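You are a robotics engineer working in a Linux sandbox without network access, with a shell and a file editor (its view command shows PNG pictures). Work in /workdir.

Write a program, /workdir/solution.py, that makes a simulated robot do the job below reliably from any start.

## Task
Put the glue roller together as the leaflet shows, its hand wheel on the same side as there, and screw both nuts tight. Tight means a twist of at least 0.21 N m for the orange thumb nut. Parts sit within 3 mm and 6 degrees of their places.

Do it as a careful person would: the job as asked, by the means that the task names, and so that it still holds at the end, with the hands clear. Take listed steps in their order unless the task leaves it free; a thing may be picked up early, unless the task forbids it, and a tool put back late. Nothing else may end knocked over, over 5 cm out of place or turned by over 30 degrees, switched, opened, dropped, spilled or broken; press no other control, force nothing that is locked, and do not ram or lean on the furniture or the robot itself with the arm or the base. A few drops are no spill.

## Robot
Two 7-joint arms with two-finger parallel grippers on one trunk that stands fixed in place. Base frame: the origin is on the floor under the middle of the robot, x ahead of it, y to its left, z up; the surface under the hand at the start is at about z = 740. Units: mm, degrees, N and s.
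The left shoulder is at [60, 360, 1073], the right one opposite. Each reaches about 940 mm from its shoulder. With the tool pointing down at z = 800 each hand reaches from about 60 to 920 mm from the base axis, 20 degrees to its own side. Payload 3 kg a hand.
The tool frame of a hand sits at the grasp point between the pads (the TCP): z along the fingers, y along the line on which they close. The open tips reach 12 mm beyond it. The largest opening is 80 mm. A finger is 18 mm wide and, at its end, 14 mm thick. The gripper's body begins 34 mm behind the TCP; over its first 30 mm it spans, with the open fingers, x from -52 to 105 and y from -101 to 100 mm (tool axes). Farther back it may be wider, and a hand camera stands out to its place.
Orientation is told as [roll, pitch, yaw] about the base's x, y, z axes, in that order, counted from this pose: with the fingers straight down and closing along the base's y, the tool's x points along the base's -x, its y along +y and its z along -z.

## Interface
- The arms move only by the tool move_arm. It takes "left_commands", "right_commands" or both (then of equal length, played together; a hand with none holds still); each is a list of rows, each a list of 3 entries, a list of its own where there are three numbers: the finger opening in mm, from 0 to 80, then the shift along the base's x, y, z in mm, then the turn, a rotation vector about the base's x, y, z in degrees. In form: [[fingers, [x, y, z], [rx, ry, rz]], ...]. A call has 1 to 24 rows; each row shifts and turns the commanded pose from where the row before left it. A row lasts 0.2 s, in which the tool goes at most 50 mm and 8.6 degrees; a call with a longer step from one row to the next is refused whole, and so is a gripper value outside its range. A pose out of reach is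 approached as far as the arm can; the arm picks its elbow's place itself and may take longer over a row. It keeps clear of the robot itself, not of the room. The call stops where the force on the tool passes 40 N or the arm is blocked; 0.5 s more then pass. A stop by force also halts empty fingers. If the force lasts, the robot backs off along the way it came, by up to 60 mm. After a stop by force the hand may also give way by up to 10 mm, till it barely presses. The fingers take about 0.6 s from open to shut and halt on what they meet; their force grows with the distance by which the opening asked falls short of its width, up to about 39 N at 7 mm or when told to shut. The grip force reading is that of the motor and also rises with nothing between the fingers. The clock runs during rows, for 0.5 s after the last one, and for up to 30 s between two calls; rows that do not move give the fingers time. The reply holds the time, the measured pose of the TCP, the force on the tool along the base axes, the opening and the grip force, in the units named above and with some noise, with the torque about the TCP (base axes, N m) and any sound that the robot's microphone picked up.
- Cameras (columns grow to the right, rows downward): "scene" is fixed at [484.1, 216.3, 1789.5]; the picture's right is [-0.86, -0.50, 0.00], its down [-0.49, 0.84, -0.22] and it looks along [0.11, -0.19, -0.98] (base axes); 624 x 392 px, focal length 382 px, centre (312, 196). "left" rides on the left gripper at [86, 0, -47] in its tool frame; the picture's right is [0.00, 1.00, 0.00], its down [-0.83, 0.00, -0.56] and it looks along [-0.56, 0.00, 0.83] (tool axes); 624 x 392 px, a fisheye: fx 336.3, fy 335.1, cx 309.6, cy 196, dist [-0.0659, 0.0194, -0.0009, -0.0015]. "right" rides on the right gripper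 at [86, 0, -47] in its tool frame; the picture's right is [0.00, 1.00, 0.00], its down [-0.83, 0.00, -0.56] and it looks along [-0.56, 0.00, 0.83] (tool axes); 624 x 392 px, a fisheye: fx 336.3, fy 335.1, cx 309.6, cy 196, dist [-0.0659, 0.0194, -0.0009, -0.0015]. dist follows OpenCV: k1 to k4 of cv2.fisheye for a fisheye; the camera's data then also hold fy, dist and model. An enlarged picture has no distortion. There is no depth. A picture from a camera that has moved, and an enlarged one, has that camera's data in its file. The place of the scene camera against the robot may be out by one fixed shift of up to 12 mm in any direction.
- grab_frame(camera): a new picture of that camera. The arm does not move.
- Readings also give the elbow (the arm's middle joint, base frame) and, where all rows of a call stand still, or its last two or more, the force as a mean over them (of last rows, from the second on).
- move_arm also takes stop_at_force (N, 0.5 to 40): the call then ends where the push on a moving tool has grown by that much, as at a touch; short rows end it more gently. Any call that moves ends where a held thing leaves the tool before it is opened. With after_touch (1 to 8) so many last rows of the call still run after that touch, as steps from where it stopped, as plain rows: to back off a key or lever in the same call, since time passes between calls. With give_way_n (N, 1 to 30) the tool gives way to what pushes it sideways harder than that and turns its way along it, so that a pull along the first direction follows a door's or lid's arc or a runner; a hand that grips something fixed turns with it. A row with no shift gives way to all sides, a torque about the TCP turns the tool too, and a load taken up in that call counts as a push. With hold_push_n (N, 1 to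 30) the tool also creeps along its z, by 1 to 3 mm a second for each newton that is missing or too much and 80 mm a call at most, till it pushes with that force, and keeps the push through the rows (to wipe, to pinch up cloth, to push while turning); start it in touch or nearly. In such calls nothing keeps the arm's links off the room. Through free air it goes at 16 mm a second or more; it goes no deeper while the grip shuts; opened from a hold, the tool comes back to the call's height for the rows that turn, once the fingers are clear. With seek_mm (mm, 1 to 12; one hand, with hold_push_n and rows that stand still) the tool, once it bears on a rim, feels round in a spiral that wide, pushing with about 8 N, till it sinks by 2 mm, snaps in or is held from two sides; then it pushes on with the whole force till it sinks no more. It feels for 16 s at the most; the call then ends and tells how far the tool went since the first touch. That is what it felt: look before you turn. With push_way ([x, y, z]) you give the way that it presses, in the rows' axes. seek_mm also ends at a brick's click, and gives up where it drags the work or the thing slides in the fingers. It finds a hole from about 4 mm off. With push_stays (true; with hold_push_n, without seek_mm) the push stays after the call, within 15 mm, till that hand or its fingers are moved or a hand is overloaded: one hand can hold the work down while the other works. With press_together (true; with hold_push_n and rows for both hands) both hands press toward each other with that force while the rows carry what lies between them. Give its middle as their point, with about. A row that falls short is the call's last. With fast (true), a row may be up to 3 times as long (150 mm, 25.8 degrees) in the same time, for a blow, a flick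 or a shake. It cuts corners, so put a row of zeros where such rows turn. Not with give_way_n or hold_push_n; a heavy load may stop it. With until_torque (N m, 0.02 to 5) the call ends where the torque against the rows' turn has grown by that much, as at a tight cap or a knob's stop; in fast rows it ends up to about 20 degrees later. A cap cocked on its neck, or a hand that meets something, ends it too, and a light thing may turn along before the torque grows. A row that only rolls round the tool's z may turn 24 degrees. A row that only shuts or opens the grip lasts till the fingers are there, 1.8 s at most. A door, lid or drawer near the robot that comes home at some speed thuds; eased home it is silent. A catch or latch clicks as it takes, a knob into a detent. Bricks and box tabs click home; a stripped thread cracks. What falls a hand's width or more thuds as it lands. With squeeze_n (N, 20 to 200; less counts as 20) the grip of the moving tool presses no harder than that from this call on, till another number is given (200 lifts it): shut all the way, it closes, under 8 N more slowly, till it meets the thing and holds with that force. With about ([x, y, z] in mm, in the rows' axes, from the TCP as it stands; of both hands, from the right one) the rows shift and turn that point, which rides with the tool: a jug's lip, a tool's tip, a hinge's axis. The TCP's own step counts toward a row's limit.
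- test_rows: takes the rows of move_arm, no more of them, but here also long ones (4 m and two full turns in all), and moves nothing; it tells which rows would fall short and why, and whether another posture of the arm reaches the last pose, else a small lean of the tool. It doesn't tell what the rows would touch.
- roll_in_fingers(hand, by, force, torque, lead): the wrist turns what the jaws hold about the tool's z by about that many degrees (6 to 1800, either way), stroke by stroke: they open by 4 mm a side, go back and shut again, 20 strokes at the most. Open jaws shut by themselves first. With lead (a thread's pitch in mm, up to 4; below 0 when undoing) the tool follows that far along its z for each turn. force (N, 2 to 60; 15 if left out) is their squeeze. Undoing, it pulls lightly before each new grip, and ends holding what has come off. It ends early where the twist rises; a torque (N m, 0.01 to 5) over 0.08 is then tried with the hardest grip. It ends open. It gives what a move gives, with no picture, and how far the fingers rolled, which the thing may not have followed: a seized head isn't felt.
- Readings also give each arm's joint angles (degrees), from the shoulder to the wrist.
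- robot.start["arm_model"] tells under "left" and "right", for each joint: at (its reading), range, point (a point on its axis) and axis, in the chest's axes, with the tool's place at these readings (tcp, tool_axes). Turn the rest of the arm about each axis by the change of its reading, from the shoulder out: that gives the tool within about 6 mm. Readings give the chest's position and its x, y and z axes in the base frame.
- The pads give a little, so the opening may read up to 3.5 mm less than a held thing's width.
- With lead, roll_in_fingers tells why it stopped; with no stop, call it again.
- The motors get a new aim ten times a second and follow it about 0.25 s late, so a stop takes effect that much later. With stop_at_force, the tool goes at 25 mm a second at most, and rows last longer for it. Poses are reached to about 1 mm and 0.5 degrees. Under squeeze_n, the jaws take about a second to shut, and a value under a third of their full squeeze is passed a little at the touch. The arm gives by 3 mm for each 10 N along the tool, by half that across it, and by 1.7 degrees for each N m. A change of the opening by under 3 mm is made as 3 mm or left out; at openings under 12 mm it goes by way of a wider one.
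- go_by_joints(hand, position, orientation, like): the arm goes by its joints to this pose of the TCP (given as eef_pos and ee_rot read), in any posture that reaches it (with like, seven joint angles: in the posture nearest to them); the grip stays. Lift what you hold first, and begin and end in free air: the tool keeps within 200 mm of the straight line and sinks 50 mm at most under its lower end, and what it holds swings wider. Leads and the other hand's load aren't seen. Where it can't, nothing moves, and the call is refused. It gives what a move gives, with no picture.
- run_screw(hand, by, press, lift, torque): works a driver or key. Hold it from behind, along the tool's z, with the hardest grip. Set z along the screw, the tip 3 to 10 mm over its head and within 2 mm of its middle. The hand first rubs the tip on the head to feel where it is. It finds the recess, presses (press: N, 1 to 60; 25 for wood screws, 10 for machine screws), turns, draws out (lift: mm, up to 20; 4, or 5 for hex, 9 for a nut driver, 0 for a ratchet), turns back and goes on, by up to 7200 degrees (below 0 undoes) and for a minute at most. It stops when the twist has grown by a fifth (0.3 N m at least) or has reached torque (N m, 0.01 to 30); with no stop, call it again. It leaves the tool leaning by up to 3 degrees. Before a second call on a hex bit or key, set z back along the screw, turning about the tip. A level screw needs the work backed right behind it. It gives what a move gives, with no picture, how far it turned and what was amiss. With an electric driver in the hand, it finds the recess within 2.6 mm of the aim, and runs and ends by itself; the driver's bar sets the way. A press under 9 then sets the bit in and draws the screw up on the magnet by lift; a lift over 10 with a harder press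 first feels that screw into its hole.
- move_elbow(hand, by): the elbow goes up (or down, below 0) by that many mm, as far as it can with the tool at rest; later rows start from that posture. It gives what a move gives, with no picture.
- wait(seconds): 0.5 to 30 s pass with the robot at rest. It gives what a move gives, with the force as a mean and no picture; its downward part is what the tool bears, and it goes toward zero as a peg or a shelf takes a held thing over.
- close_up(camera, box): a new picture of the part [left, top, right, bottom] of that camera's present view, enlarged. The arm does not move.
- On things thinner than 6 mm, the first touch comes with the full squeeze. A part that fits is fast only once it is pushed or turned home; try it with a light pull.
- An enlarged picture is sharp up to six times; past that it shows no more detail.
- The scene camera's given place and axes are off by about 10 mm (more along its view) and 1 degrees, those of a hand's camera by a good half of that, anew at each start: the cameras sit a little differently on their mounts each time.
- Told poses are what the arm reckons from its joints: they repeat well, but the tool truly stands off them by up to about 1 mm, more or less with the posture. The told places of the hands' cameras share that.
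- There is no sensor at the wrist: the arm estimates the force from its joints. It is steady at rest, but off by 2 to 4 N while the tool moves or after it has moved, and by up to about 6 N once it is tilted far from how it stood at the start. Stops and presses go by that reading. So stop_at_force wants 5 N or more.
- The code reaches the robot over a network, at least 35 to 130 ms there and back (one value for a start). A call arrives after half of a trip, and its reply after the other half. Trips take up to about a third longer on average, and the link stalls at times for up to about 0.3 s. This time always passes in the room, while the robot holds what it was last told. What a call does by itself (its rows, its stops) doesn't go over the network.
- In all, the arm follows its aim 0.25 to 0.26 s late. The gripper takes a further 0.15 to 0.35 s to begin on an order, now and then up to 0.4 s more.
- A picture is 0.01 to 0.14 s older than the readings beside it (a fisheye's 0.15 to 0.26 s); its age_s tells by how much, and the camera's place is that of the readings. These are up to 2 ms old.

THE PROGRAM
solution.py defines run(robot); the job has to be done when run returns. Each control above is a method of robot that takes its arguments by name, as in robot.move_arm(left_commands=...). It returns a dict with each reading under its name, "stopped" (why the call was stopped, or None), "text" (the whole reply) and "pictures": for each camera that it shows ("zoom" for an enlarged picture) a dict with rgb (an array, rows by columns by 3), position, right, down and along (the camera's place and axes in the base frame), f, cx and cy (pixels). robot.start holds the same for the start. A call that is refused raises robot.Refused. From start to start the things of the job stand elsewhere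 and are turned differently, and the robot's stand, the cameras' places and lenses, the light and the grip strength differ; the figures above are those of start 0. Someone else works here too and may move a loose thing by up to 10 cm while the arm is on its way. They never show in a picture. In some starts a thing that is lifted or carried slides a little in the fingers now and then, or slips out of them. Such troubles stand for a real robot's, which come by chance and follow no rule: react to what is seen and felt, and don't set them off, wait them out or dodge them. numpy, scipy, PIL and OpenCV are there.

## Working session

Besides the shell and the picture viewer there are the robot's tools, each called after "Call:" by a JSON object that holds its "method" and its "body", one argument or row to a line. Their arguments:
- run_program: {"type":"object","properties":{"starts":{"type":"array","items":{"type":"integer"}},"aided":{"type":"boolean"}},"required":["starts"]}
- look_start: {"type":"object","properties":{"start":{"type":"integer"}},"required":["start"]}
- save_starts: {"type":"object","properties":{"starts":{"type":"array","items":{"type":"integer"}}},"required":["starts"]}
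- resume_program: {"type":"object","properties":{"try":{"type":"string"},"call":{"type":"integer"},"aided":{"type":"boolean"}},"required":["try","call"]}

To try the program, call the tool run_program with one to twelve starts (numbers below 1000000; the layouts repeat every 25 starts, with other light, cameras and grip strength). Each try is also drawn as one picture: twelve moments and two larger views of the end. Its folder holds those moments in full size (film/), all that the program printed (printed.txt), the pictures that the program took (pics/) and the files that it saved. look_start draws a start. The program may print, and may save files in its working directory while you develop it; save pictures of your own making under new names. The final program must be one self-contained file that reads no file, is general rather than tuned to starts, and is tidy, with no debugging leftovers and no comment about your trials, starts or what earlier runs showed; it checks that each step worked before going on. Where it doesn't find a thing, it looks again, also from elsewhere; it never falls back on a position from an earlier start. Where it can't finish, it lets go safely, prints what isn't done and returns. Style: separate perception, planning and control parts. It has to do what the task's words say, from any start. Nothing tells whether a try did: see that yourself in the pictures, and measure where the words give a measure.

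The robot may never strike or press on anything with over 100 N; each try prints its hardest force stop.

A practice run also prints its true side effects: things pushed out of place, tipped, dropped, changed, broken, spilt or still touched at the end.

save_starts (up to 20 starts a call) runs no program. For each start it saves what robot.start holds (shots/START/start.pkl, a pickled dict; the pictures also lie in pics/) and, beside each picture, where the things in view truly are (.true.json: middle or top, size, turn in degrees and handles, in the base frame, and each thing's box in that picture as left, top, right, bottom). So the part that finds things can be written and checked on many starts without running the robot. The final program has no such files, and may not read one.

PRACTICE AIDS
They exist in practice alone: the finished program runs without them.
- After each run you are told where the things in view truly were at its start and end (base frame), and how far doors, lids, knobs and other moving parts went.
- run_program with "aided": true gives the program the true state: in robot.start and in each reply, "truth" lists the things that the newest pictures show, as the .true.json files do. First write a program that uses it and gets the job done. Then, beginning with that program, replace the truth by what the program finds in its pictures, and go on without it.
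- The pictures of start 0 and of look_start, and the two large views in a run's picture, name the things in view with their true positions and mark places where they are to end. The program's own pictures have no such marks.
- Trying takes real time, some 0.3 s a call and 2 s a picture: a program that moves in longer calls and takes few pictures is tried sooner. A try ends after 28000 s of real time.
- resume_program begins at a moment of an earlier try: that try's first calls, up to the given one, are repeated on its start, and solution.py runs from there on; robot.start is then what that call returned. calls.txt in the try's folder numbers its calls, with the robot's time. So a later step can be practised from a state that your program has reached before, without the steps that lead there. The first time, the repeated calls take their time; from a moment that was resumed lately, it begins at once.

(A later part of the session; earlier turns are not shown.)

```bash
cd /workdir && cat src/30_planning.py src/34_drag.py
```

```text
# ======================================================================================
# Planning: reach, free room, routes and viewpoints
# ======================================================================================
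DOWN = turn(EY, 180)
CEILING = TABLE_TOP + 155
TRAVEL_ROOM = 12.0


@dataclass(eq=False)
class Postures:
    """For each tool pose: its cost (inf if out of reach), the wrist's turn, and balls round the forearm."""
    cost: np.ndarray
    twist: np.ndarray
    bearing: np.ndarray
    balls: np.ndarray


class Kinematics:
    """An arm with its elbow up, measured from the robot's model of it."""

    def __init__(self, model, chest):
        points, axes = apply(chest, model["point"]), np.array(model["axis"]) @ chest[:3, :3].T
        tool = chest @ pose(model["tcp"], np.array(model["tool_axes"]).T)
        self.shoulder, elbow, wrist = points[0], points[3], points[4]
        self.upper, self.fore = np.linalg.norm(elbow - self.shoulder), np.linalg.norm(wrist - elbow)
        self.droop = np.arccos(abs(unit(wrist - elbow) @ axes[4]))
        x, y, z = -apply(inverse(tool), wrist)
        self.back, self.aside = z, np.hypot(x, y)
        turns = np.sign(axes[6] @ tool[:3, 2]) * (np.array(model["range"][6]) - model["at"][6])
        self.mid_twist, self.free_twist = turns.mean() - np.degrees(np.arctan2(y, x)), np.ptp(turns) / 2 - 14

    def postures(self, tools):
        tools = np.asarray(tools)
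        along = tools[..., :3, 2]
        hub = tools[..., :3, 3] - self.back * along
        forearm = unit(unit(hub - self.shoulder) - 0.6 * EZ)
        for _ in range(6):
            outward = unit(forearm - (forearm * along).sum(-1, keepdims=True) * along)
            line = hub - self.aside * outward - self.shoulder
            length = np.linalg.norm(line, axis=-1, keepdims=True)
            inner = (self.fore ** 2 + length ** 2 - self.upper ** 2) / (2 * self.fore * length)
            slope = np.arcsin(line[..., 2:] / length) - np.arccos(np.clip(inner, -1, 1)) - self.droop
            forearm = unit(line * (1, 1, 0)) * np.cos(slope) + EZ * np.sin(slope)
        sideways = np.cross(along, outward)
        twist = np.degrees(np.arctan2((tools[..., :3, 0] * sideways).sum(-1), (tools[..., :3, 0] * outward).sum(-1)))
        twist = wrap(twist - self.mid_twist)
        stretch = length[..., 0] / (self.upper + self.fore)
        bend = np.degrees(np.arccos(np.clip((forearm * along).sum(-1), -1, 1)))
        forward = (outward * line).sum(-1) > 0
        cost = (np.maximum(stretch - 0.94, 0) / 0.04) ** 2 + (np.maximum(35 - bend, 0) / 15) ** 2 + (
            np.maximum(np.abs(twist) - self.free_twist + 25, 0) / 25) ** 2
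        able = (stretch < 0.99) & (stretch > 0.33) & (bend > 14) & forward & (np.abs(twist) < self.free_twist)
        wrist = self.shoulder + line
        balls = [wrist - back * forearm + side * sideways for back in (0, 90, 180) for side in (-75, 0, 75)]
        return Postures(np.where(able, cost, np.inf), twist + self.mid_twist,
                        np.degrees(np.arctan2(line[..., 1], line[..., 0])), np.stack(balls, -2))

    def split(self, tools):
        """Each pose's lean from the vertical, as a rotation vector, and its turn as the wrist is wound."""
        tools, postures = np.asarray(tools), self.postures(tools)
        axes = np.cross(-EZ, tools[:, :3, 2])
        leans = unit(axes) * np.arctan2(np.linalg.norm(axes, axis=1), -tools[:, 2, 2])[:, None]
        across = Rotation.from_rotvec(-leans).apply(tools[:, :3, 0])
        wound = postures.bearing - postures.twist
        return np.degrees(leans), wound + wrap(np.degrees(np.arctan2(across[:, 1], across[:, 0])) - wound) - 180

    def sweep(self, start, goal):
        """Poses on the straight way, turning the way round that the wrist's range allows."""
        leans, spins = self.split([start, goal])
        count = int(max(np.linalg.norm(goal[:3, 3] - start[:3, 3]) / 25,
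                        np.hypot(spins[1] - spins[0], np.linalg.norm(leans[1] - leans[0])) / 7.5)) + 1
        shares = np.arange(1, count + 1) / count
        return [pose(start[:3, 3] + share * (goal[:3, 3] - start[:3, 3]))
                @ turn(leans[0] + share * (leans[1] - leans[0]))
                @ turn(EZ, spins[0] + share * (spins[1] - spins[0])) @ DOWN for share in shares]


class Obstacles:
    """The table and some of the things on it."""
    BALL_RADIUS = 58.0

    def __init__(self, things):
        self.things = list(things)
        self.clouds = [apply(thing.pose, thing.solids.cloud) for thing in self.things]
        self.boxes = np.array([(cloud.min(0), cloud.max(0)) for cloud in self.clouds]).reshape(-1, 2, 3)

    def _near(self, points, enough):
        gaps = np.maximum(self.boxes[:, 0] - points.max(0), points.min(0) - self.boxes[:, 1]).max(1)
        return [(self.things[k], self.clouds[k]) for k in np.flatnonzero(gaps < enough + 5)]

    def room(self, solids, place, enough):
        """Free distance round these solids, counted up to `enough`."""
        points, back = apply(place, solids.cloud), inverse(place)
        least = min(enough, points[:, 2].min() - TABLE_TOP)
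        for thing, cloud in self._near(points, enough):
            reach = least + thing.kind.berth
            if least > -3:
                least = min(solids.clearance(apply(back, cloud), reach),
                            thing.solids.clearance(apply(inverse(thing.pose), points), reach)) - thing.kind.berth
        return least

    @cached_property
    def firm(self):
        """Only the things whose places are known exactly."""
        return Obstacles(thing for thing in self.things if not thing.kind.berth)

    def admit(self, kind, place):
        """Whether a thing could be at that pose without being sunk into something."""
        return self.firm.room(kind.shape.solids, place, 1) > -3 and self.room(kind.shape.solids, place, 1) > -7

    def bear(self, kind, place):
        """Whether a thing at that pose would rest on something."""
        return self.admit(kind, place) and self.firm.room(kind.shape.solids, place, 5) < 3

    def rested(self, kind, place):
        """A fitted pose put right: level if it nearly is, and just touching what it lies on."""
        axis = np.abs(place[2, :3]).argmax()
        up = place[:3, axis] * np.sign(place[2, axis])
        if angle_between(up, EZ) < 2.5 and not kind.rolls:
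            centre = apply(place, kind.shape.centre)
            place = pose(centre) @ align(up, EZ) @ pose(-centre) @ place
        gap = self.firm.room(kind.shape.solids, place, 5)
        return shift(z=-np.clip(gap, -2, 2) * (gap < 3)) @ place

    def way_room(self, kinematics, tools, bodies, enough):
        """Least room along these tool poses for the bodies (solids, pose in the tool); -inf if out of reach."""
        postures = kinematics.postures(tools)
        if not np.isfinite(postures.cost).all() or np.abs(np.diff(postures.twist)).max(initial=0) > 60:
            return -np.inf
        balls, reach = postures.balls.reshape(-1, 3), enough + self.BALL_RADIUS
        least = min([reach, balls[:, 2].min() - TABLE_TOP - BOARD_THICKNESS] + [
            thing.solids.clearance(apply(inverse(thing.pose), balls), reach)
            for thing, _ in self._near(balls, reach)]) - self.BALL_RADIUS
        for tool, (solids, place) in itertools.product(tools, bodies):
            if least > 0:
                least = self.room(solids, tool @ place, least)
        return least

    def hide(self, points, eye):
        """Which of the points some thing hides from the eye."""
        hidden = np.zeros(len(points), bool)
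        for thing, _ in self._near(np.vstack([points, eye]), 0):
            back = inverse(thing.pose)
            hidden |= thing.solids.hides(apply(back, points), apply(back, eye))
        return hidden


def nearest(arms, point):
    return min(arms, key=lambda arm: np.linalg.norm(point[:2] - arm.kinematics.shoulder[:2]))


def lowest(tool, bodies):
    return min(apply(tool @ place, solids.corners)[:, 2].min() for solids, place in bodies)


def raised(tool, bodies):
    """The pose straight above this one from which the bodies pass over everything but the leaflet."""
    return shift(z=max(0.0, CEILING - lowest(tool, bodies))) @ tool


def plan_route(arm, obstacles, goal):
    """Poses that lead up, across and to the place above the goal from which the tool sinks to it."""
    bodies, kinematics = arm.bodies(), arm.kinematics
    first, last = raised(arm.aim, bodies), raised(goal, bodies)
    rooms = [obstacles.way_room(kinematics, [end], bodies, TRAVEL_ROOM) - 1 for end in (first, last)]
    wanted = max(2, min([TRAVEL_ROOM, *filter(np.isfinite, rooms)]))

    def drawn_back(tool, by, levelled):
        place = tool[:3, 3] + by * unit((kinematics.shoulder - tool[:3, 3]) * (1, 1, 0)) + by / 4 * EZ
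        return pose(place, (align(tool[:3, 2], -EZ) @ tool if levelled else tool)[:3, :3])

    for detour in itertools.product((0, 40, 90, 160, 240), (False, True)):
        corners = [first, *(drawn_back(end, *detour) for end in (first, last) if any(detour)), last]
        way = [raised(tool, bodies) for a, b in zip(corners, corners[1:]) for tool in kinematics.sweep(a, b)]
        # The arm may start a little beyond the limits that plans keep to.
        within = np.isfinite(kinematics.postures(way[:5]).cost).argmax()
        if obstacles.way_room(kinematics, way[within:], bodies, TRAVEL_ROOM) >= wanted:
            return [first] + way
    return None


def in_sight(arm, tool, point, radius, obstacles):
    """Whether the hand's camera, with the tool at this pose, sees round the point."""
    view = tool @ arm.camera.mount @ arm.camera.correction
    points = point + radius * np.array([(0, 0, 0), EX, -EX, EY, -EY])
    pixels = arm.camera.pixels(apply(inverse(view), points))
    back = inverse(tool)
    eye = apply(back, view[:3, 3])
    local = apply(back, points)
    return bool(((pixels > 8) & (pixels < PICTURE_SIZE - 8)).all()
                and not arm.hand.hides(local, eye + HOUSING * unit(local[0] - eye)).any()
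                and not obstacles.hide(points, view[:3, 3]).any())


def hidden_share(thing, obstacles, eye):
    shape = thing.kind.shape
    index = shape.outline(apply(inverse(thing.pose), eye) - shape.centre)
    return obstacles.hide(apply(thing.pose, shape.points[index]), eye).mean()


def sameness(point, earlier, eye):
    """How much a look at the point from this eye would repeat the earlier ones."""
    return sum(np.exp(-(angle_between(point - eye, point - other) / 35) ** 2) for other in earlier)


def plan_view(arm, obstacles, blockers, point, radius, distance, drawback):
    """A pose from which the camera sees the point; drawback tells what speaks against a place of the eye."""
    mount = arm.camera.mount @ arm.camera.correction
    outward = unit((point - arm.kinematics.shoulder) * (1, 1, 0))
    tools, costs = [], []
    for lean, yaw, aim in itertools.product((0, 14, 28, -14), range(0, 360, 20), (4, 16)):
        tool = turn(np.cross(outward, EZ), lean) @ turn(EZ, yaw) @ DOWN
        sight = (tool @ mount @ turn(EX, aim))[:3, 2]
        cost = 6 * drawback(point - distance * sight) + ((angle_between(sight, -EZ) - 30) / 16) ** 2 + abs(lean) / 40
        for stretch in (1.0, 1.25):
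            tools.append(pose(point - stretch * distance * sight - (tool @ mount)[:3, 3]) @ tool)
            costs.append(cost + 3 * (stretch - 1))
    tools = np.array(tools)
    spins = arm.kinematics.split(np.concatenate([tools, arm.aim[None]]))[1]
    costs = (np.array(costs) + arm.kinematics.postures(tools).cost + np.abs(spins[:-1] - spins[-1]) / 250
             + np.linalg.norm(tools[:, :3, 3] - arm.aim[:3, 3], axis=1) / 500)
    for k in np.argsort(costs)[:np.isfinite(costs).sum()]:
        tool = tools[k]
        if (lowest(tool, arm.bodies()) > CEILING - 1 and in_sight(arm, tool, point, radius, blockers)
                and obstacles.way_room(arm.kinematics, [tool], arm.bodies(), 25) >= 20
                and plan_route(arm, obstacles, tool)):
            return tool
    return None


# ======================================================================================
# Planning: sliding the frame to where both hands can work on it from straight above
# ======================================================================================
FRAME_PIVOT, FRAME_GYRATION = np.array([0.0, -15.0]), 100.0
FRAME_RIM = np.array([point for a, b in itertools.pairwise(2 * rectangle(-100, 100, -88, 52))
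                      for point in np.linspace(a, b, 20, endpoint=False)][:80])
STUDS = np.array([(x, y) for x in SIDES for y in (-POST_Y, POST_Y)])
PULL_STEP, PULL_STEPS = 10.0, 20


def flat(place):
    return np.array([place[0, 3], place[1, 3], heading(place)])


def unflat(state):
    return shift(*state[:2], TABLE_TOP) @ turn(EZ, state[2])


def spots_of(states, points):
    """Where points of the frame lie for each of its states (x, y, heading)."""
    turned = np.exp(1j * np.radians(states[..., 2:])) * (points[:, 0] + 1j * points[:, 1])
    return states[..., None, :2] + np.stack([turned.real, turned.imag], -1)


def pulled(states, handle, moves):
    """The frame's states after a point of it has made short moves; it swings round that point as friction wants."""
    at, pivot = np.moveaxis(spots_of(states, np.array([handle, FRAME_PIVOT])), -2, 0)
    lever = at - pivot
    swing = (lever[..., 0] * moves[..., 1] - lever[..., 1] * moves[..., 0]) / (
        FRAME_GYRATION ** 2 + (lever ** 2).sum(-1))
    after = states + np.degrees(swing)[..., None] * EZ
    after[..., :2] += at + moves - spots_of(after, handle[None])[..., 0, :]
    return after


class Dragging:
    """Looks for a few straight pulls that bring the frame within easy reach without touching anything."""

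    def __init__(self, frame, others, fine_arm, heavy_arm):
        self.frame, self.arms = frame, (fine_arm, heavy_arm)
        self.others = [thing for thing in others if not thing.step]
        self.all_others = others
        self.relief = Relief(self.others)
        self.margins = self.relief.margins(self.relief.heights == 0)
        self.loose = np.array([thing.centre[:2] for thing in self.others if thing.kind.grips]).reshape(-1, 2)

    def shortfall(self, states):
        """By how much the studs or the middle lie beyond easy reach."""
        spans = [np.linalg.norm(spots_of(states, points) - arm.kinematics.shoulder[:2], axis=-1).max(-1)
                 for arm, points in zip(self.arms, (STUDS, np.zeros((1, 2))))]
        return np.maximum(np.array(spans) - EASY_REACH, 0).sum(0)

    def awkwardness(self, states):
        gaps = np.linalg.norm(spots_of(states, STUDS)[..., None, :] - self.loose, axis=-1).min(-2)
        return self.shortfall(states) + (np.maximum(135 - gaps, 0) ** 2).sum(-1) / 150

    def margin(self, states):
        return self.margins[self.relief.cells(spots_of(states, FRAME_RIM))].min(-1)

    def pulls(self, states, handle):
        """The states along pulls in every direction from each state, and whether each can be reached."""
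        moves = np.array(circle((0, 0), PULL_STEP, 24))
        now, wanted = np.repeat(states[:, None], len(moves), 1), np.minimum(self.margin(states), 10)[:, None]
        tracks, able = [now], [np.ones(now.shape[:2], bool)]
        for count in range(PULL_STEPS):
            now = pulled(now, handle, moves)
            tracks.append(now)
            able.append(able[-1] & (self.margin(now) >= np.minimum(wanted + 0.4 * count, 10 + 0.4 * count)))
        tracks = np.stack(tracks, 2)
        at = spots_of(tracks, handle[None])[..., 0, :]
        reached = [np.logical_and.accumulate(np.linalg.norm(at - arm.kinematics.shoulder[:2], axis=-1) < FULL_REACH, 2)
                   for arm in self.arms]
        return tracks, np.stack(able, 2) & np.any(reached, 0)

    def first_pulls(self):
        """Pulls (handle, states on the way) that begin the best series of pulls, best first."""
        states, costs, firsts, results = flat(self.frame.pose)[None], np.zeros(1), [None], []
        present = self.awkwardness(states)[0]
        for _ in range(4):
            options = []
            for handle in np.array([(x, 0.0) for x in SIDES]):
                tracks, able = self.pulls(states, handle)
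                spent = costs[:, None, None] + 4 + 0.15 * np.arange(PULL_STEPS + 1) + np.zeros(able.shape)
                totals = spent + self.awkwardness(tracks)
                options += [(totals[k], spent[k], tracks[k], firsts[k[0]] or (handle, tracks[k[:2]][:k[2] + 1]))
                            for k in map(tuple, np.argwhere(able)) if k[2] > 1 and k[2] % 2 == 0]
            kept = {}
            for option in sorted(options, key=lambda option: option[0]):
                if len(kept) < 150:
                    kept.setdefault(tuple(np.round(option[2] / (20, 20, 10))), option)
            if not kept:
                break
            totals, costs, states, firsts = zip(*kept.values())
            costs, states = np.array(costs), np.array(states)
            results += [(total, first) for total, first in zip(totals, firsts) if total < present - 6]
        return list({id(first): first for _, first in sorted(results, key=lambda result: result[0])}.values())

    def plan(self):
        """The arm, its grasp and stance, and the frame's poses for the next pull; None if no pull helps."""
        site = lying_site(self.frame, self.all_others)
        for handle, states in self.first_pulls()[:40]:
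            poses, options = [unflat(state) for state in states], []
            grasps = [grasp for grasp in grasps_of(FRAME) if grasp.tool[0, 3] * handle[0] > 0]
            for arm in self.arms:
                for grasp, rough in zip(grasps, rough_costs(arm, site, grasps)):
                    stance = best_stance(arm, site, grasp, rough)
                    way = [place @ grasp.tool for place in poses]
                    if stance and Obstacles(self.others).way_room(
                            arm.kinematics, way[::2], [(hand_solids(FULL_OPENING, FULL_OPENING), np.eye(4))], 9) > 8:
                        strain = arm.kinematics.postures(way).cost.max()
                        options.append((grasp.cost + stance.cost + strain, arm, grasp, stance))
            if options:
                return (*min(options, key=lambda option: option[0])[1:], poses)
        return None
```

```bash
cd /workdir && cat offline.py dev.py hooks.py ex_job.py quick.py res.py; cat drops.py
```

```text
from dev import *
import warnings;warnings.simplefilter("ignore")
class Fake:
    def __init__(s,n): s.start=pickle.load(open(f'/workdir/shots/{n%25}/start.pkl','rb'))
def bench_of(name):
    r=Run(name);b=Bench(Fake(r.start));b.things=[Thing(KINDS[n],T) for n,T,k in r.log.get('first',r.log['things'])]
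    if name=='010_start5': b.things=[t for t in b.things if not (t.kind is BAR and np.linalg.norm(t.centre[:2]-(845,-179))<40)]
    for t in b.things:
        if t.kind is TROUGH and t.pose[2,2]<0: t.pose=t.pose@shift(z=29.7)@turn(EX,180)
    for t in b.all_of(*PARTS): t.pose=Obstacles(b.others(t)).rested(t.kind,t.pose)
    return b
def gs(t):
    g=t.grasp;ang=angle_between(g.tool[:3,2],-EZ)
    return f'{t.arm.side[0]} cost {t.cost:.1f} (g{g.cost:.1f} t{t.take.cost:.1f} l{t.leave.cost:.1f}) w{g.width:.0f} ang {ang:.0f} tcp {g.tool[:3,3].round(0)} lean {angle_between(t.take.tool[:3,2],-EZ):.0f}/{angle_between(t.leave.tool[:3,2],-EZ):.0f} open {t.take.opening-g.width:.0f}/{t.leave.opening-g.width:.0f} fall {t.leave.fall:.0f}'
def play(b,verbose=True):
    say=print if verbose else lambda *a:None
    left,right=b.arms;out=[]
    for _ in range(5):
        t0=time.time();d=Dragging(b.frame,b.others(b.frame),right,left);s=flat(b.frame.pose)
        say('frame',s,'short',d.shortfall(s).round(),'awk',d.awkwardness(s).round(),'margin',d.margin(s).round())
        p=d.plan()
        if not p: break
        say('  pull',p[0].side,p[1].tool[:3,3],len(p[3])*10-10,f'{time.time()-t0:.1f}s');b.set_frame(p[3][-1]);out.append(f'pull{len(p[3])*10-10}')
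    out.append(f'short {d.shortfall(s):.0f} awk {d.awkwardness(s):.0f}')
    for step in STEPS:
        for leg in range(4):
            t0=time.time();loose=[t for t in b.all_of(step.kind) if not t.step]
            plans=[(plan_transfer(b.arms,grasps_of(step.kind),lying_site(t,b.others(t)),seat_site(step,b.frame,b.others(t))),t) for t in loose]
            plans=[p for p in plans if p[0]]
            if plans:
                p,t=min(plans,key=lambda p:p[0].cost);say(step.kind.name[:8],t.centre.round(),gs(p),f'{time.time()-t0:.1f}s');t.step=step;t.pose=p.leave.rest
                if p.cost>9: out.append(f'{step.kind.name[:4]} {p.cost:.0f}')
                break
            t=loose[0];p=next(filter(None,(plan_transfer(b.arms,grasps_of(step.kind),lying_site(t,b.others(t)),site) for site in resting_sites(t.kind,ways_to_rest(t.kind),b.others(t),b.nearest_arm(t.centre).kinematics.shoulder))),None)
            if not p: say('!!! NO PLAN',step.kind.name,show(t.pose));out.append('NO '+step.kind.name);t.step=step;t.pose=b.frame.pose@step.seat;break
            say(' stage',step.kind.name[:8],t.centre.round(),gs(p),show(p.leave.rest),f'{time.time()-t0:.1f}s');t.pose=p.leave.rest;out.append('stage '+step.kind.name[:5])
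    return out
if __name__=='__main__':
    print({k.name:len(grasps_of(k)) for k in KINDS.values() if k.grips})
    for a in sys.argv[1:]: print(a,play(bench_of(a),len(sys.argv)<4))
import pickle,time,sys,glob,json
from lib import *
from sheet import sheet
np.set_printoptions(precision=2,suppress=True,linewidth=170)
def rpy(T): return Rotation.from_matrix(T[:3,:3]).as_euler('xyz',degrees=True)
def show(T): return f'{T[:3,3]} {rpy(T)}'
def draw(pic,items,z=1,flip=True):
    im=cv2.resize(pic.rgb[:,:,::-1],None,fx=z,fy=z,interpolation=cv2.INTER_CUBIC)
    cols=[(255,255,0),(255,0,255),(0,255,0),(0,0,255)]
    for j,(kind,T) in enumerate(items):
        s=kind.shape;idx=s.facing(apply(inverse(T),pic.eye));P=apply(T,s.points[idx])
        for u in pic.project(P[pic.shows(P)]):cv2.circle(im,tuple(int(a) for a in ((u+.5)*z-.5)*16),12,cols[j%4],-1,cv2.LINE_AA,4)
    return np.ascontiguousarray(im[::-1,::-1]) if flip else im
KINDS={k.name:k for k in (FRAME,LEAFLET,BEARING_BOARD,ROLLER_BOARD,*PARTS)}
class Run:
    def __init__(s,name):
        s.dir=(glob.glob(f'/workdir/runs/{name}') or sorted(glob.glob(f'/workdir/runs/{name}*')))[-1] if not str(name).startswith('/') else name
        s.log=pickle.load(open(s.dir+'/log.pkl','rb'));s.files=sorted(glob.glob(s.dir+'/pics/*_zoom.png'),key=lambda f:int(f.split('/')[-1].split('_')[0]))
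        s.files=s.files[len(s.files)-len(s.log['pictures']):];s.start=int(s.dir.split('start')[-1].split('_')[0]);s.events=s.log['events']
    def pic(s,n,final=False):
        m=s.log['pictures'][n];cam=Camera.__new__(Camera);cam.correction,cam.certainty,cam.mount=s.log['cameras'][m['side']] if final else (m['correction'],m['certainty'],m['mount'])
        cam.cast=m.get('cast',np.zeros(2));T=m['told'];shot=dict(rgb=cv2.imread(s.files[n])[:,:,::-1].copy(),f=m['focal'],cx=m['middle'][0],cy=m['middle'][1],position=T[:3,3],right=T[:3,0],down=T[:3,1],along=T[:3,2])
        p=Picture(shot,cam,hand_solids(round(m['gap']),round(m['gap'])));p.number=n;return p
    def things(s): return [Thing(KINDS[n],T,STEPS[k] if k is not None else None) for n,T,k in s.log['things']]
    def sheet(s,numbers,out='tmp/a.png',cols=4,scale=.7,marks=True):
        ims=[];labels=[]
        for n in numbers:
            ev=[e for e in s.events if n in e['pictures'] and 'kind' in e] if marks else []
            best={}
            for e in ev:
                if e['kind'] not in best or len(e['pictures'])<=2:best[e['kind']]=e
            ims.append(draw(s.pic(n),[(KINDS[e['kind']],e['pose']) for e in best.values()]));labels.append(f'{n} '+' '.join(f"{e['kind'][:6]} {e['score']:.2f}" for e in best.values()))
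        sheet(ims,out,cols,scale,labels)
# ---- development hooks (never in the final file)
import pickle as _pickle, time as _time, sys as _sys, traceback as _tb
np.set_printoptions(precision=1, suppress=True, linewidth=200)
_LOG = dict(pictures=[], events=[], truth={})
_T0 = _time.time()
if __name__ != 'lib': _sys.stdout = open('log.txt', 'w', buffering=1)
_STATE = dict(calls=0, time=0.0)
def _show(T): return f'{T[:3,3]} {Rotation.from_matrix(T[:3,:3]).as_euler("xyz",degrees=True)}'
def _say(*a): print(f'[{_STATE["calls"]} {_STATE["time"]:.0f}s r{_time.time()-_T0:.0f}]', *a, flush=True)
class _Spy:
    def __init__(s, robot):
        s._r = robot; s.start = robot.start; s.Refused = robot.Refused; s._note(robot.start)
        s.start = dict(s.start); s.start['pictures'] = dict(s.start.get('pictures') or {})
        for side in ('left', 'right'): s.start['pictures'].setdefault(side, dict(f=1, cx=0, cy=0, position=[0, 0, 0], right=[1, 0, 0], down=[0, 1, 0], along=[0, 0, 1]))
    def _note(s, r):
        for t in r.get('truth', []) or []:
            _LOG['truth'][(t['name'], tuple(t['centre']))] = (_STATE['calls'], t)
    def __getattr__(s, n):
        f = getattr(s._r, n)
        def g(**k):
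            r = f(**k); _STATE['calls'] += 1; _STATE['time'] = r.get('time', _STATE['time']); s._note(r)
            if n == 'go_by_joints': _say('UNWIND')
            if r.get('stopped'): _say('STOPPED', n, r['stopped'][:150].replace('the force on the tool changed by as much as was asked; the commanded pose now lies on the row', 'touch|').split('|')[0])
            for l in r['text'].split('\n'):
                if n == 'move_elbow' or 'joints allow' in l or not l.strip() or l[:30] in (r.get('stopped') or ''): continue
                if ': ' not in l[:26] and n != 'close_up' or 'sound' in l or 'reach' in l: _say('   TEXT', l[:400])
            return r
        return g
_photograph = Arm.photograph
def _photo(self, point, radius):
    p = _photograph(self, point, radius); p.number = len(_LOG['pictures'])
    _LOG['pictures'].append(dict(call=_STATE['calls'], side=self.side, told=p.told, tool=p.tool, gap=self.gap, focal=p.focal, middle=p.middle,
        point=np.array(point), radius=radius, correction=self.camera.correction.copy(), certainty=self.camera.certainty.copy(), aim=self.aim, read=self.tool, mount=self.camera.mount, cast=self.camera.cast))
    return p
Arm.photograph = _photo
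_fit, _search, _calibrate = fit, search, calibrate
_DEPTH = [0]
def _record(what, kind, m, pictures, **k):
    _LOG['events'].append(dict(what=what, kind=kind.name, pose=m.pose.copy(), score=m.score, seen=m.seen, tint=m.tint, pictures=[p.number for p in pictures], **k))
    _say(f'  {what} {kind.name} p{[p.number for p in pictures]} {m.score:.2f} seen {m.seen:.2f} tint {m.tint:.2f} {_show(m.pose)}', k.get('note', ''))
def fit(kind, start, pictures, *a, **k):
    m = _fit(kind, start, pictures, *a, **k)
    if not _DEPTH[0]:
        d = inverse(start) @ m.pose
        _record('fit', kind, m, pictures, start=start.copy(), note=f'moved {d[:3,3]} {rotation_vector(d)}')
    return m
def search(kind, seeds, pictures, *a, **k):
    _DEPTH[0] += 1
    try: m = _search(kind, seeds, pictures, *a, **k)
    finally: _DEPTH[0] -= 1
    _record('search', kind, m, pictures, seeds=np.array(seeds))
    return m
_best_fit = best_fit
def best_fit(kind, starts, picture, *a, **k):
    _DEPTH[0] += 1
    try: m = _best_fit(kind, starts, picture, *a, **k)
    finally: _DEPTH[0] -= 1
    d = inverse(starts[0]) @ m.pose
    _record('best', kind, m, [picture], start=starts[0].copy(), note=f'n{len(starts)} moved {d[:3,3]} {rotation_vector(d)}')
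    return m
def calibrate(pictures, *a):
    m = _calibrate(pictures, *a); c = pictures[0].camera; sd = np.sqrt(np.diag(np.linalg.inv(c.certainty)))
    _say('calibrated', c.correction[:3, 3], rotation_vector(c.correction), 'sd', sd[:3], np.degrees(sd[3:]), 'cast', 100 * c.cast)
    return m
_patches_in = Bench.patches_in
def _pi(self, tiles):
    r = _patches_in(self, tiles); pictures = [t.pictures[0] for t in tiles]
    _LOG['events'].append(dict(what='patches', pictures=[p.number for p in pictures], things=[(t.kind.name, t.pose.copy()) for t in self.others()]))
    _say('patches', ' | '.join(f'{p.colour} {p.centre[0]:.0f},{p.centre[1]:.0f} a{p.area:.0f}' for p in r))
    return r
Bench.patches_in = _pi
def _dump(bench):
    _LOG['things'] = [(t.kind.name, t.pose, STEPS.index(t.step) if t.step else None) for t in bench.things]
    _LOG['cameras'] = {a.side: (a.camera.correction, a.camera.certainty, a.camera.mount) for a in bench.arms}
    _pickle.dump(_LOG, open('log.pkl', 'wb'))
_STATES = {}
def _state(bench, name):
    _STATES[name] = dict(call=_STATE['calls'], things=[(t.kind.name, t.pose.copy(), STEPS.index(t.step) if t.step else None) for t in bench.things],
        arms={a.side: dict(camera=dict(a.camera.__dict__), aim=a.aim, opening=a.opening, load=bench.things.index(a.load) if a.load else None,
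              grasp=a.grasp and (a.grasp.tool, a.grasp.width), origin=a.origin) for a in bench.arms})
    _LOG['states'] = _STATES; _LOG.setdefault('first', _STATES[name]['things']); _say('STATE', name); _dump(bench)
def _restore(bench, blob):
    import base64
    s = _pickle.loads(base64.b64decode(blob)); kinds = {k.name: k for k in (FRAME, LEAFLET, *BOARDS, *PARTS)}
    bench.things = [Thing(kinds[n], T, STEPS[k] if k is not None else None) for n, T, k in s['things']]; _STATE['calls'] = s['call']
    for a in bench.arms:
        d = s['arms'][a.side]; a.camera.__dict__.update(d['camera']); a.aim, a.opening = (d['aim'], d['opening']) if d['aim'] is not None else (a.aim, a.opening)
        a.load = bench.things[d['load']] if d['load'] is not None else None; a.grasp = d['grasp'] and Grasp(*d['grasp']); a.origin = d.get('origin')
def _wrap(cls, name, before=None, after=None):
    f = getattr(cls, name)
    def g(*a, **k):
        if before: _say(name, before(*a, **k))
        r = f(*a, **k)
        try:
            if after: _say(name, '->', after(r, *a, **k))
        except Exception as e: _say('hook', name, e)
        return r
    setattr(cls, name, g)
def _lean(T): return f'{angle_between(T[:3,2],-EZ):.0f}'
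_wrap(Handler, 'take', lambda s, t, arm, g, st: f'{t.kind.name} {t.centre} {arm.side} w{g.width:.0f} tcp{g.tool[:3,3]} lean {_lean(st.tool)} open {st.opening:.0f} cost {g.cost:.1f}+{st.cost:.1f}',
      lambda r, s, t, arm, g, st: f'gap {arm.gap} F{arm.force} M{arm.moment} tcp{arm.grasp.tool[:3,3]}')
_wrap(Handler, 'pick_up', None, lambda r, s, t, p: f'gap {p.arm.gap} F{p.arm.force} M{p.arm.moment} tcp{p.arm.grasp.tool[:3,3]} {rotation_vector(p.arm.grasp.tool @ DOWN)} x{t.pose[:3,0]}')
_wrap(Handler, 'line_up', None, lambda r, s, arm, step: f'{step.kind.name} lean {_lean(r[0].tool)} fall {r[0].fall:.1f} open {r[0].opening:.0f} cost {r[0].cost:.1f} depth {r[1]:.1f}')
_wrap(Handler, 'put_down', lambda s, arm, st: arm.load.kind.name, lambda r, s, arm, st: f'{arm.tool[:3,3]}')
_wrap(Handler, 'misfit', None, lambda m, s, arm, *a: f'{apply(m, arm.load.centre) - arm.load.centre} {rotation_vector(m)}')
_wrap(Handler, 'lower', None, lambda r, s, arm, d, *a: f'{d:.1f} left {r:.1f} F{arm.force}')
_wrap(Handler, 'drag', lambda s, arm, g, st, poses: f'{flat(poses[0])} to {flat(poses[-1])}', lambda r, s, *a: f'{flat(s.bench.frame.pose)}')
_wrap(Handler, 'rake', lambda s, t, arm, tool, move: f'{t.kind.name} {t.centre} {move} lean {_lean(tool)}')
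_wrap(Handler, 'tighten', None, lambda r, *a: f'{r:.2f}')
_wrap(Handler, 'centre_on_nut', None, lambda r, *a: f'{r:.1f}')
_wrap(Arm, 'screw', None, lambda r, s, **k: f"{k['by']:.0f} {k['torque']} " + ' '.join(l for l in s.report.split('\n') if l.startswith(('fingers rolled', 'strokes'))) + f' F{s.force}')
_wrap(Bench, 'inspect', None, lambda r, s, arm, t, step: f'{t.kind.name} {t.step is step} {r:.2f}')
_wrap(Arm, 'feel_for_seat', None, lambda r, s: f'{r:.1f} {s.stopped[:90]}')
_send = Arm._send
def _snd(self, rows, **o):
    r = _send(self, rows, **o)
    with open('moves.txt', 'a') as f:
        print(_STATE['calls'], self.side[0], len(rows), np.sum([x[1] for x in rows], 0).round(1), np.sum([x[2] for x in rows], 0).round(1), 'open', round(rows[-1][0]), o, '| at', self.tool[:3, 3], 'lag', (self.tool[:3, 3] - self.aim[:3, 3]).round(1),
              rotation_vector(self.tool @ inverse(self.aim)).round(1), 'F', self.force, 'M', self.moment, self.moment[2], 'gap', self.gap, 'q', self.joints.round().astype(int), (self.stopped or '')[:20], file=f)
    return r
Arm._send = _snd
def run(robot):
    job = Job(_Spy(robot)); bench = job.bench
    try:
        if '_BLOB' in globals(): _restore(bench, _BLOB)
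        else: job.persist(bench.survey, 3)
        _state(bench, 'surveyed')
        if not any(t.step for t in bench.things): job.persist(job.bring_frame_near, 8)
        _state(bench, 'dragged')
        for k, step in enumerate(STEPS):
            if not any(t.step is step for t in bench.things):
                job.persist(partial(job.advance, step), 10 if '_BLOB' not in globals() else 6)
                _state(bench, f'step{k}')
            job.steps_left.remove(step)
    except Exception:
        _tb.print_exc(file=_sys.stdout, limit=-3)
    try: job.withdraw()
    except Exception: _tb.print_exc(file=_sys.stdout, limit=-3)
    _dump(bench)
    _say('left', len(job.steps_left))
def _quick(self, arm, thing, step):
    for _ in range(3):
        arm.screw(by=450, lead=THREAD_PITCH, torque=SNUG); arm.load = None
        if self.centre_on_nut(arm, thing, step) < 5.9: break
    self.let_go(arm, arm.opening)
Handler.screw_down = _quick
"""res.py RUN STATE files...: build with that state embedded. STATE 'end:CALL[:k]' takes the last dump, with step k done"""
import sys,pickle,base64,glob,subprocess
d=(glob.glob(f'/workdir/runs/{sys.argv[1]}') or sorted(glob.glob(f'/workdir/runs/{sys.argv[1]}*')))[-1];log=pickle.load(open(d+'/log.pkl','rb'))
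if sys.argv[2].startswith('end'):
    from lib import *
    a=sys.argv[2].split(':');s=list(log['states'].values())[-1];s['call']=int(a[1]);T=s['things']=list(log['things'])
    for v in s['arms'].values(): v['aim']=None
    for k in map(int,a[2:]):
        seat=[t[1] for t in T if t[0]=='frame'][0]@STEPS[k].seat
        i=min((i for i,t in enumerate(T) if t[0]==STEPS[k].kind.name),key=lambda i:difference(T[i][1],seat)[0]);T[i]=(T[i][0],seat,k)
else: s=log['states'][sys.argv[2]]
open('/workdir/tmp/blob.py','w').write(f'_BLOB = {base64.b64encode(pickle.dumps(s))!r}\n')
subprocess.run(['python3','build.py','hooks.py','tmp/blob.py']+sys.argv[3:]);print(d,'call',s['call'])
"""drops.py RUN.. : offline planning for parts dropped in random poses"""
from offline import *
import collections
def COM(kind): return np.array({FEED_TABLE:(-4.6,0,6),NUT:(0,0,10.3),TROUGH:(0,0,9)}.get(kind,kind.shape.centre),float)
def topple(kind,T):
    if kind.rolls: return T
    P=kind.shape.solids.corners-COM(kind);c=apply(T,COM(kind));floor=apply(T,kind.shape.solids.corners)[:,2].min();R=pose(rotation=T[:3,:3])
    for step in (2,0.5,0.1):
      for _ in range(200):
        opts=[R]+[turn((np.cos(a),np.sin(a),0),step)@R for a in np.arange(16)*np.pi/8]
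        k=int(np.argmin([-(P@o[2,:3]).min() for o in opts]))
        if k==0: break
        R=opts[k]
    return shift(c[0],c[1],floor-(P@R[2,:3]).min())@R@pose(-COM(kind))
def stable(kind):
    S=kind.shape.solids;h=ConvexHull(S.corners);com=COM(kind)
    out={}
    for eq in np.unique(h.equations.round(3),axis=0):
        n=eq[:3];d=S.corners@n+eq[3];P=S.corners[np.abs(d)<0.12];R=align(n,-EZ);Q=apply(R,P)[:,:2];c=apply(R,com)[:2]
        if len(Q)<3: continue
        m=cv2.pointPolygonTest(cv2.convexHull(Q.astype(np.float32)),tuple(map(float,c)),True)
        if m>(0.8 if kind is NUT else 2.5):
            key=max(tuple(np.round(t[:3,:3]@n*3)) for t in kind.twins) if kind is not NUT else round(n[2]*3)
            out.setdefault(key,R)
    return list(out.values())
def solve(b,t,step):
    log=[]
    for leg in range(6):
        p=plan_transfer(b.arms,grasps_of(step.kind),lying_site(t,b.others(t)),seat_site(step,b.frame,b.others(t)))
        if p: return True,log
        p=plan_restaging(b.arms,t,b.others(t),b.nearest_arm(t.centre).kinematics.shoulder)
        if not p:
            p=plan_raking(b.arms,t,b.others(t),b.nearest_arm(t.centre).kinematics.shoulder)
            if not p: return False,log
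            t.pose=pose(p[2])@t.pose;log.append(f'rake{np.linalg.norm(p[2]):.0f}/{angle_between(p[1][:3,2],-EZ):.0f}');continue
        p=p[0];t.pose=topple(t.kind,p.leave.rest);log.append(('r' if p.grasp.rough else '')+f'{angle_between(p.leave.rest[:3,2],EZ):.0f}')
    return False,log
if __name__=='__main__':
    rng=np.random.default_rng(int(sys.argv[1]));res=collections.defaultdict(list)
    only=[int(a) for a in sys.argv[3:]]
    print({k.name:len(grasps_of(k)) for k in KINDS.values() if k.grips})
    for run in ('027_start0','027_start2','027_start4'):
        r=Run(run)
        for k in only or (0,2,3,5,6,8,10,12,13):
            step=STEPS[k];kind=step.kind
            st=r.log['states'][f'step{k-1}' if k else 'dragged']
            for R in ([np.eye(4)] if kind.rolls else stable(kind)):
              for rep in range(int(sys.argv[2])):
                b=Bench(Fake(r.start));b.things=[Thing(KINDS[n],T,STEPS[j] if j is not None else None) for n,T,j in st['things']]
                t=[t for t in b.all_of(kind) if not t.step][0];a=t.centre;O=Obstacles(b.others(t));rel=Relief(b.others(t))
                for _ in range(300):
                    s=rng.random()**2;xy=(a*s+(1-s)*b.frame.centre)[:2]+rng.normal(0,35,2)
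                    T=turn(EZ,rng.random()*360)@R@pose(-kind.shape.centre);lev=rel.heights[rel.cells(xy[None])][0]
                    if not 0<=lev<11: continue
                    T=shift(*xy,TABLE_TOP+lev-apply(T,kind.shape.solids.corners)[:,2].min())@T
                    if O.room(kind.shape.solids,shift(z=1)@T,1)>0.8: break
                else: continue
                t.pose=T;t0=time.time();ok,log=solve(b,t,step)
                res[kind.name,tuple((R[2,:3]).round(1)+0)].append((('ok' if ok else 'NO')+(str(len(log)) if ok and 'r' not in ''.join(log) else '('+','.join(log)+')')+(f'@{apply(inverse(b.frame.pose),t.centre)[:2].round().astype(int)}' if not ok else ''))+(f't{time.time()-t0:.0f}' if time.time()-t0>15 else ''))
    for k,v in res.items(): print(k[0],np.array(k[1]),' '.join(v))
```

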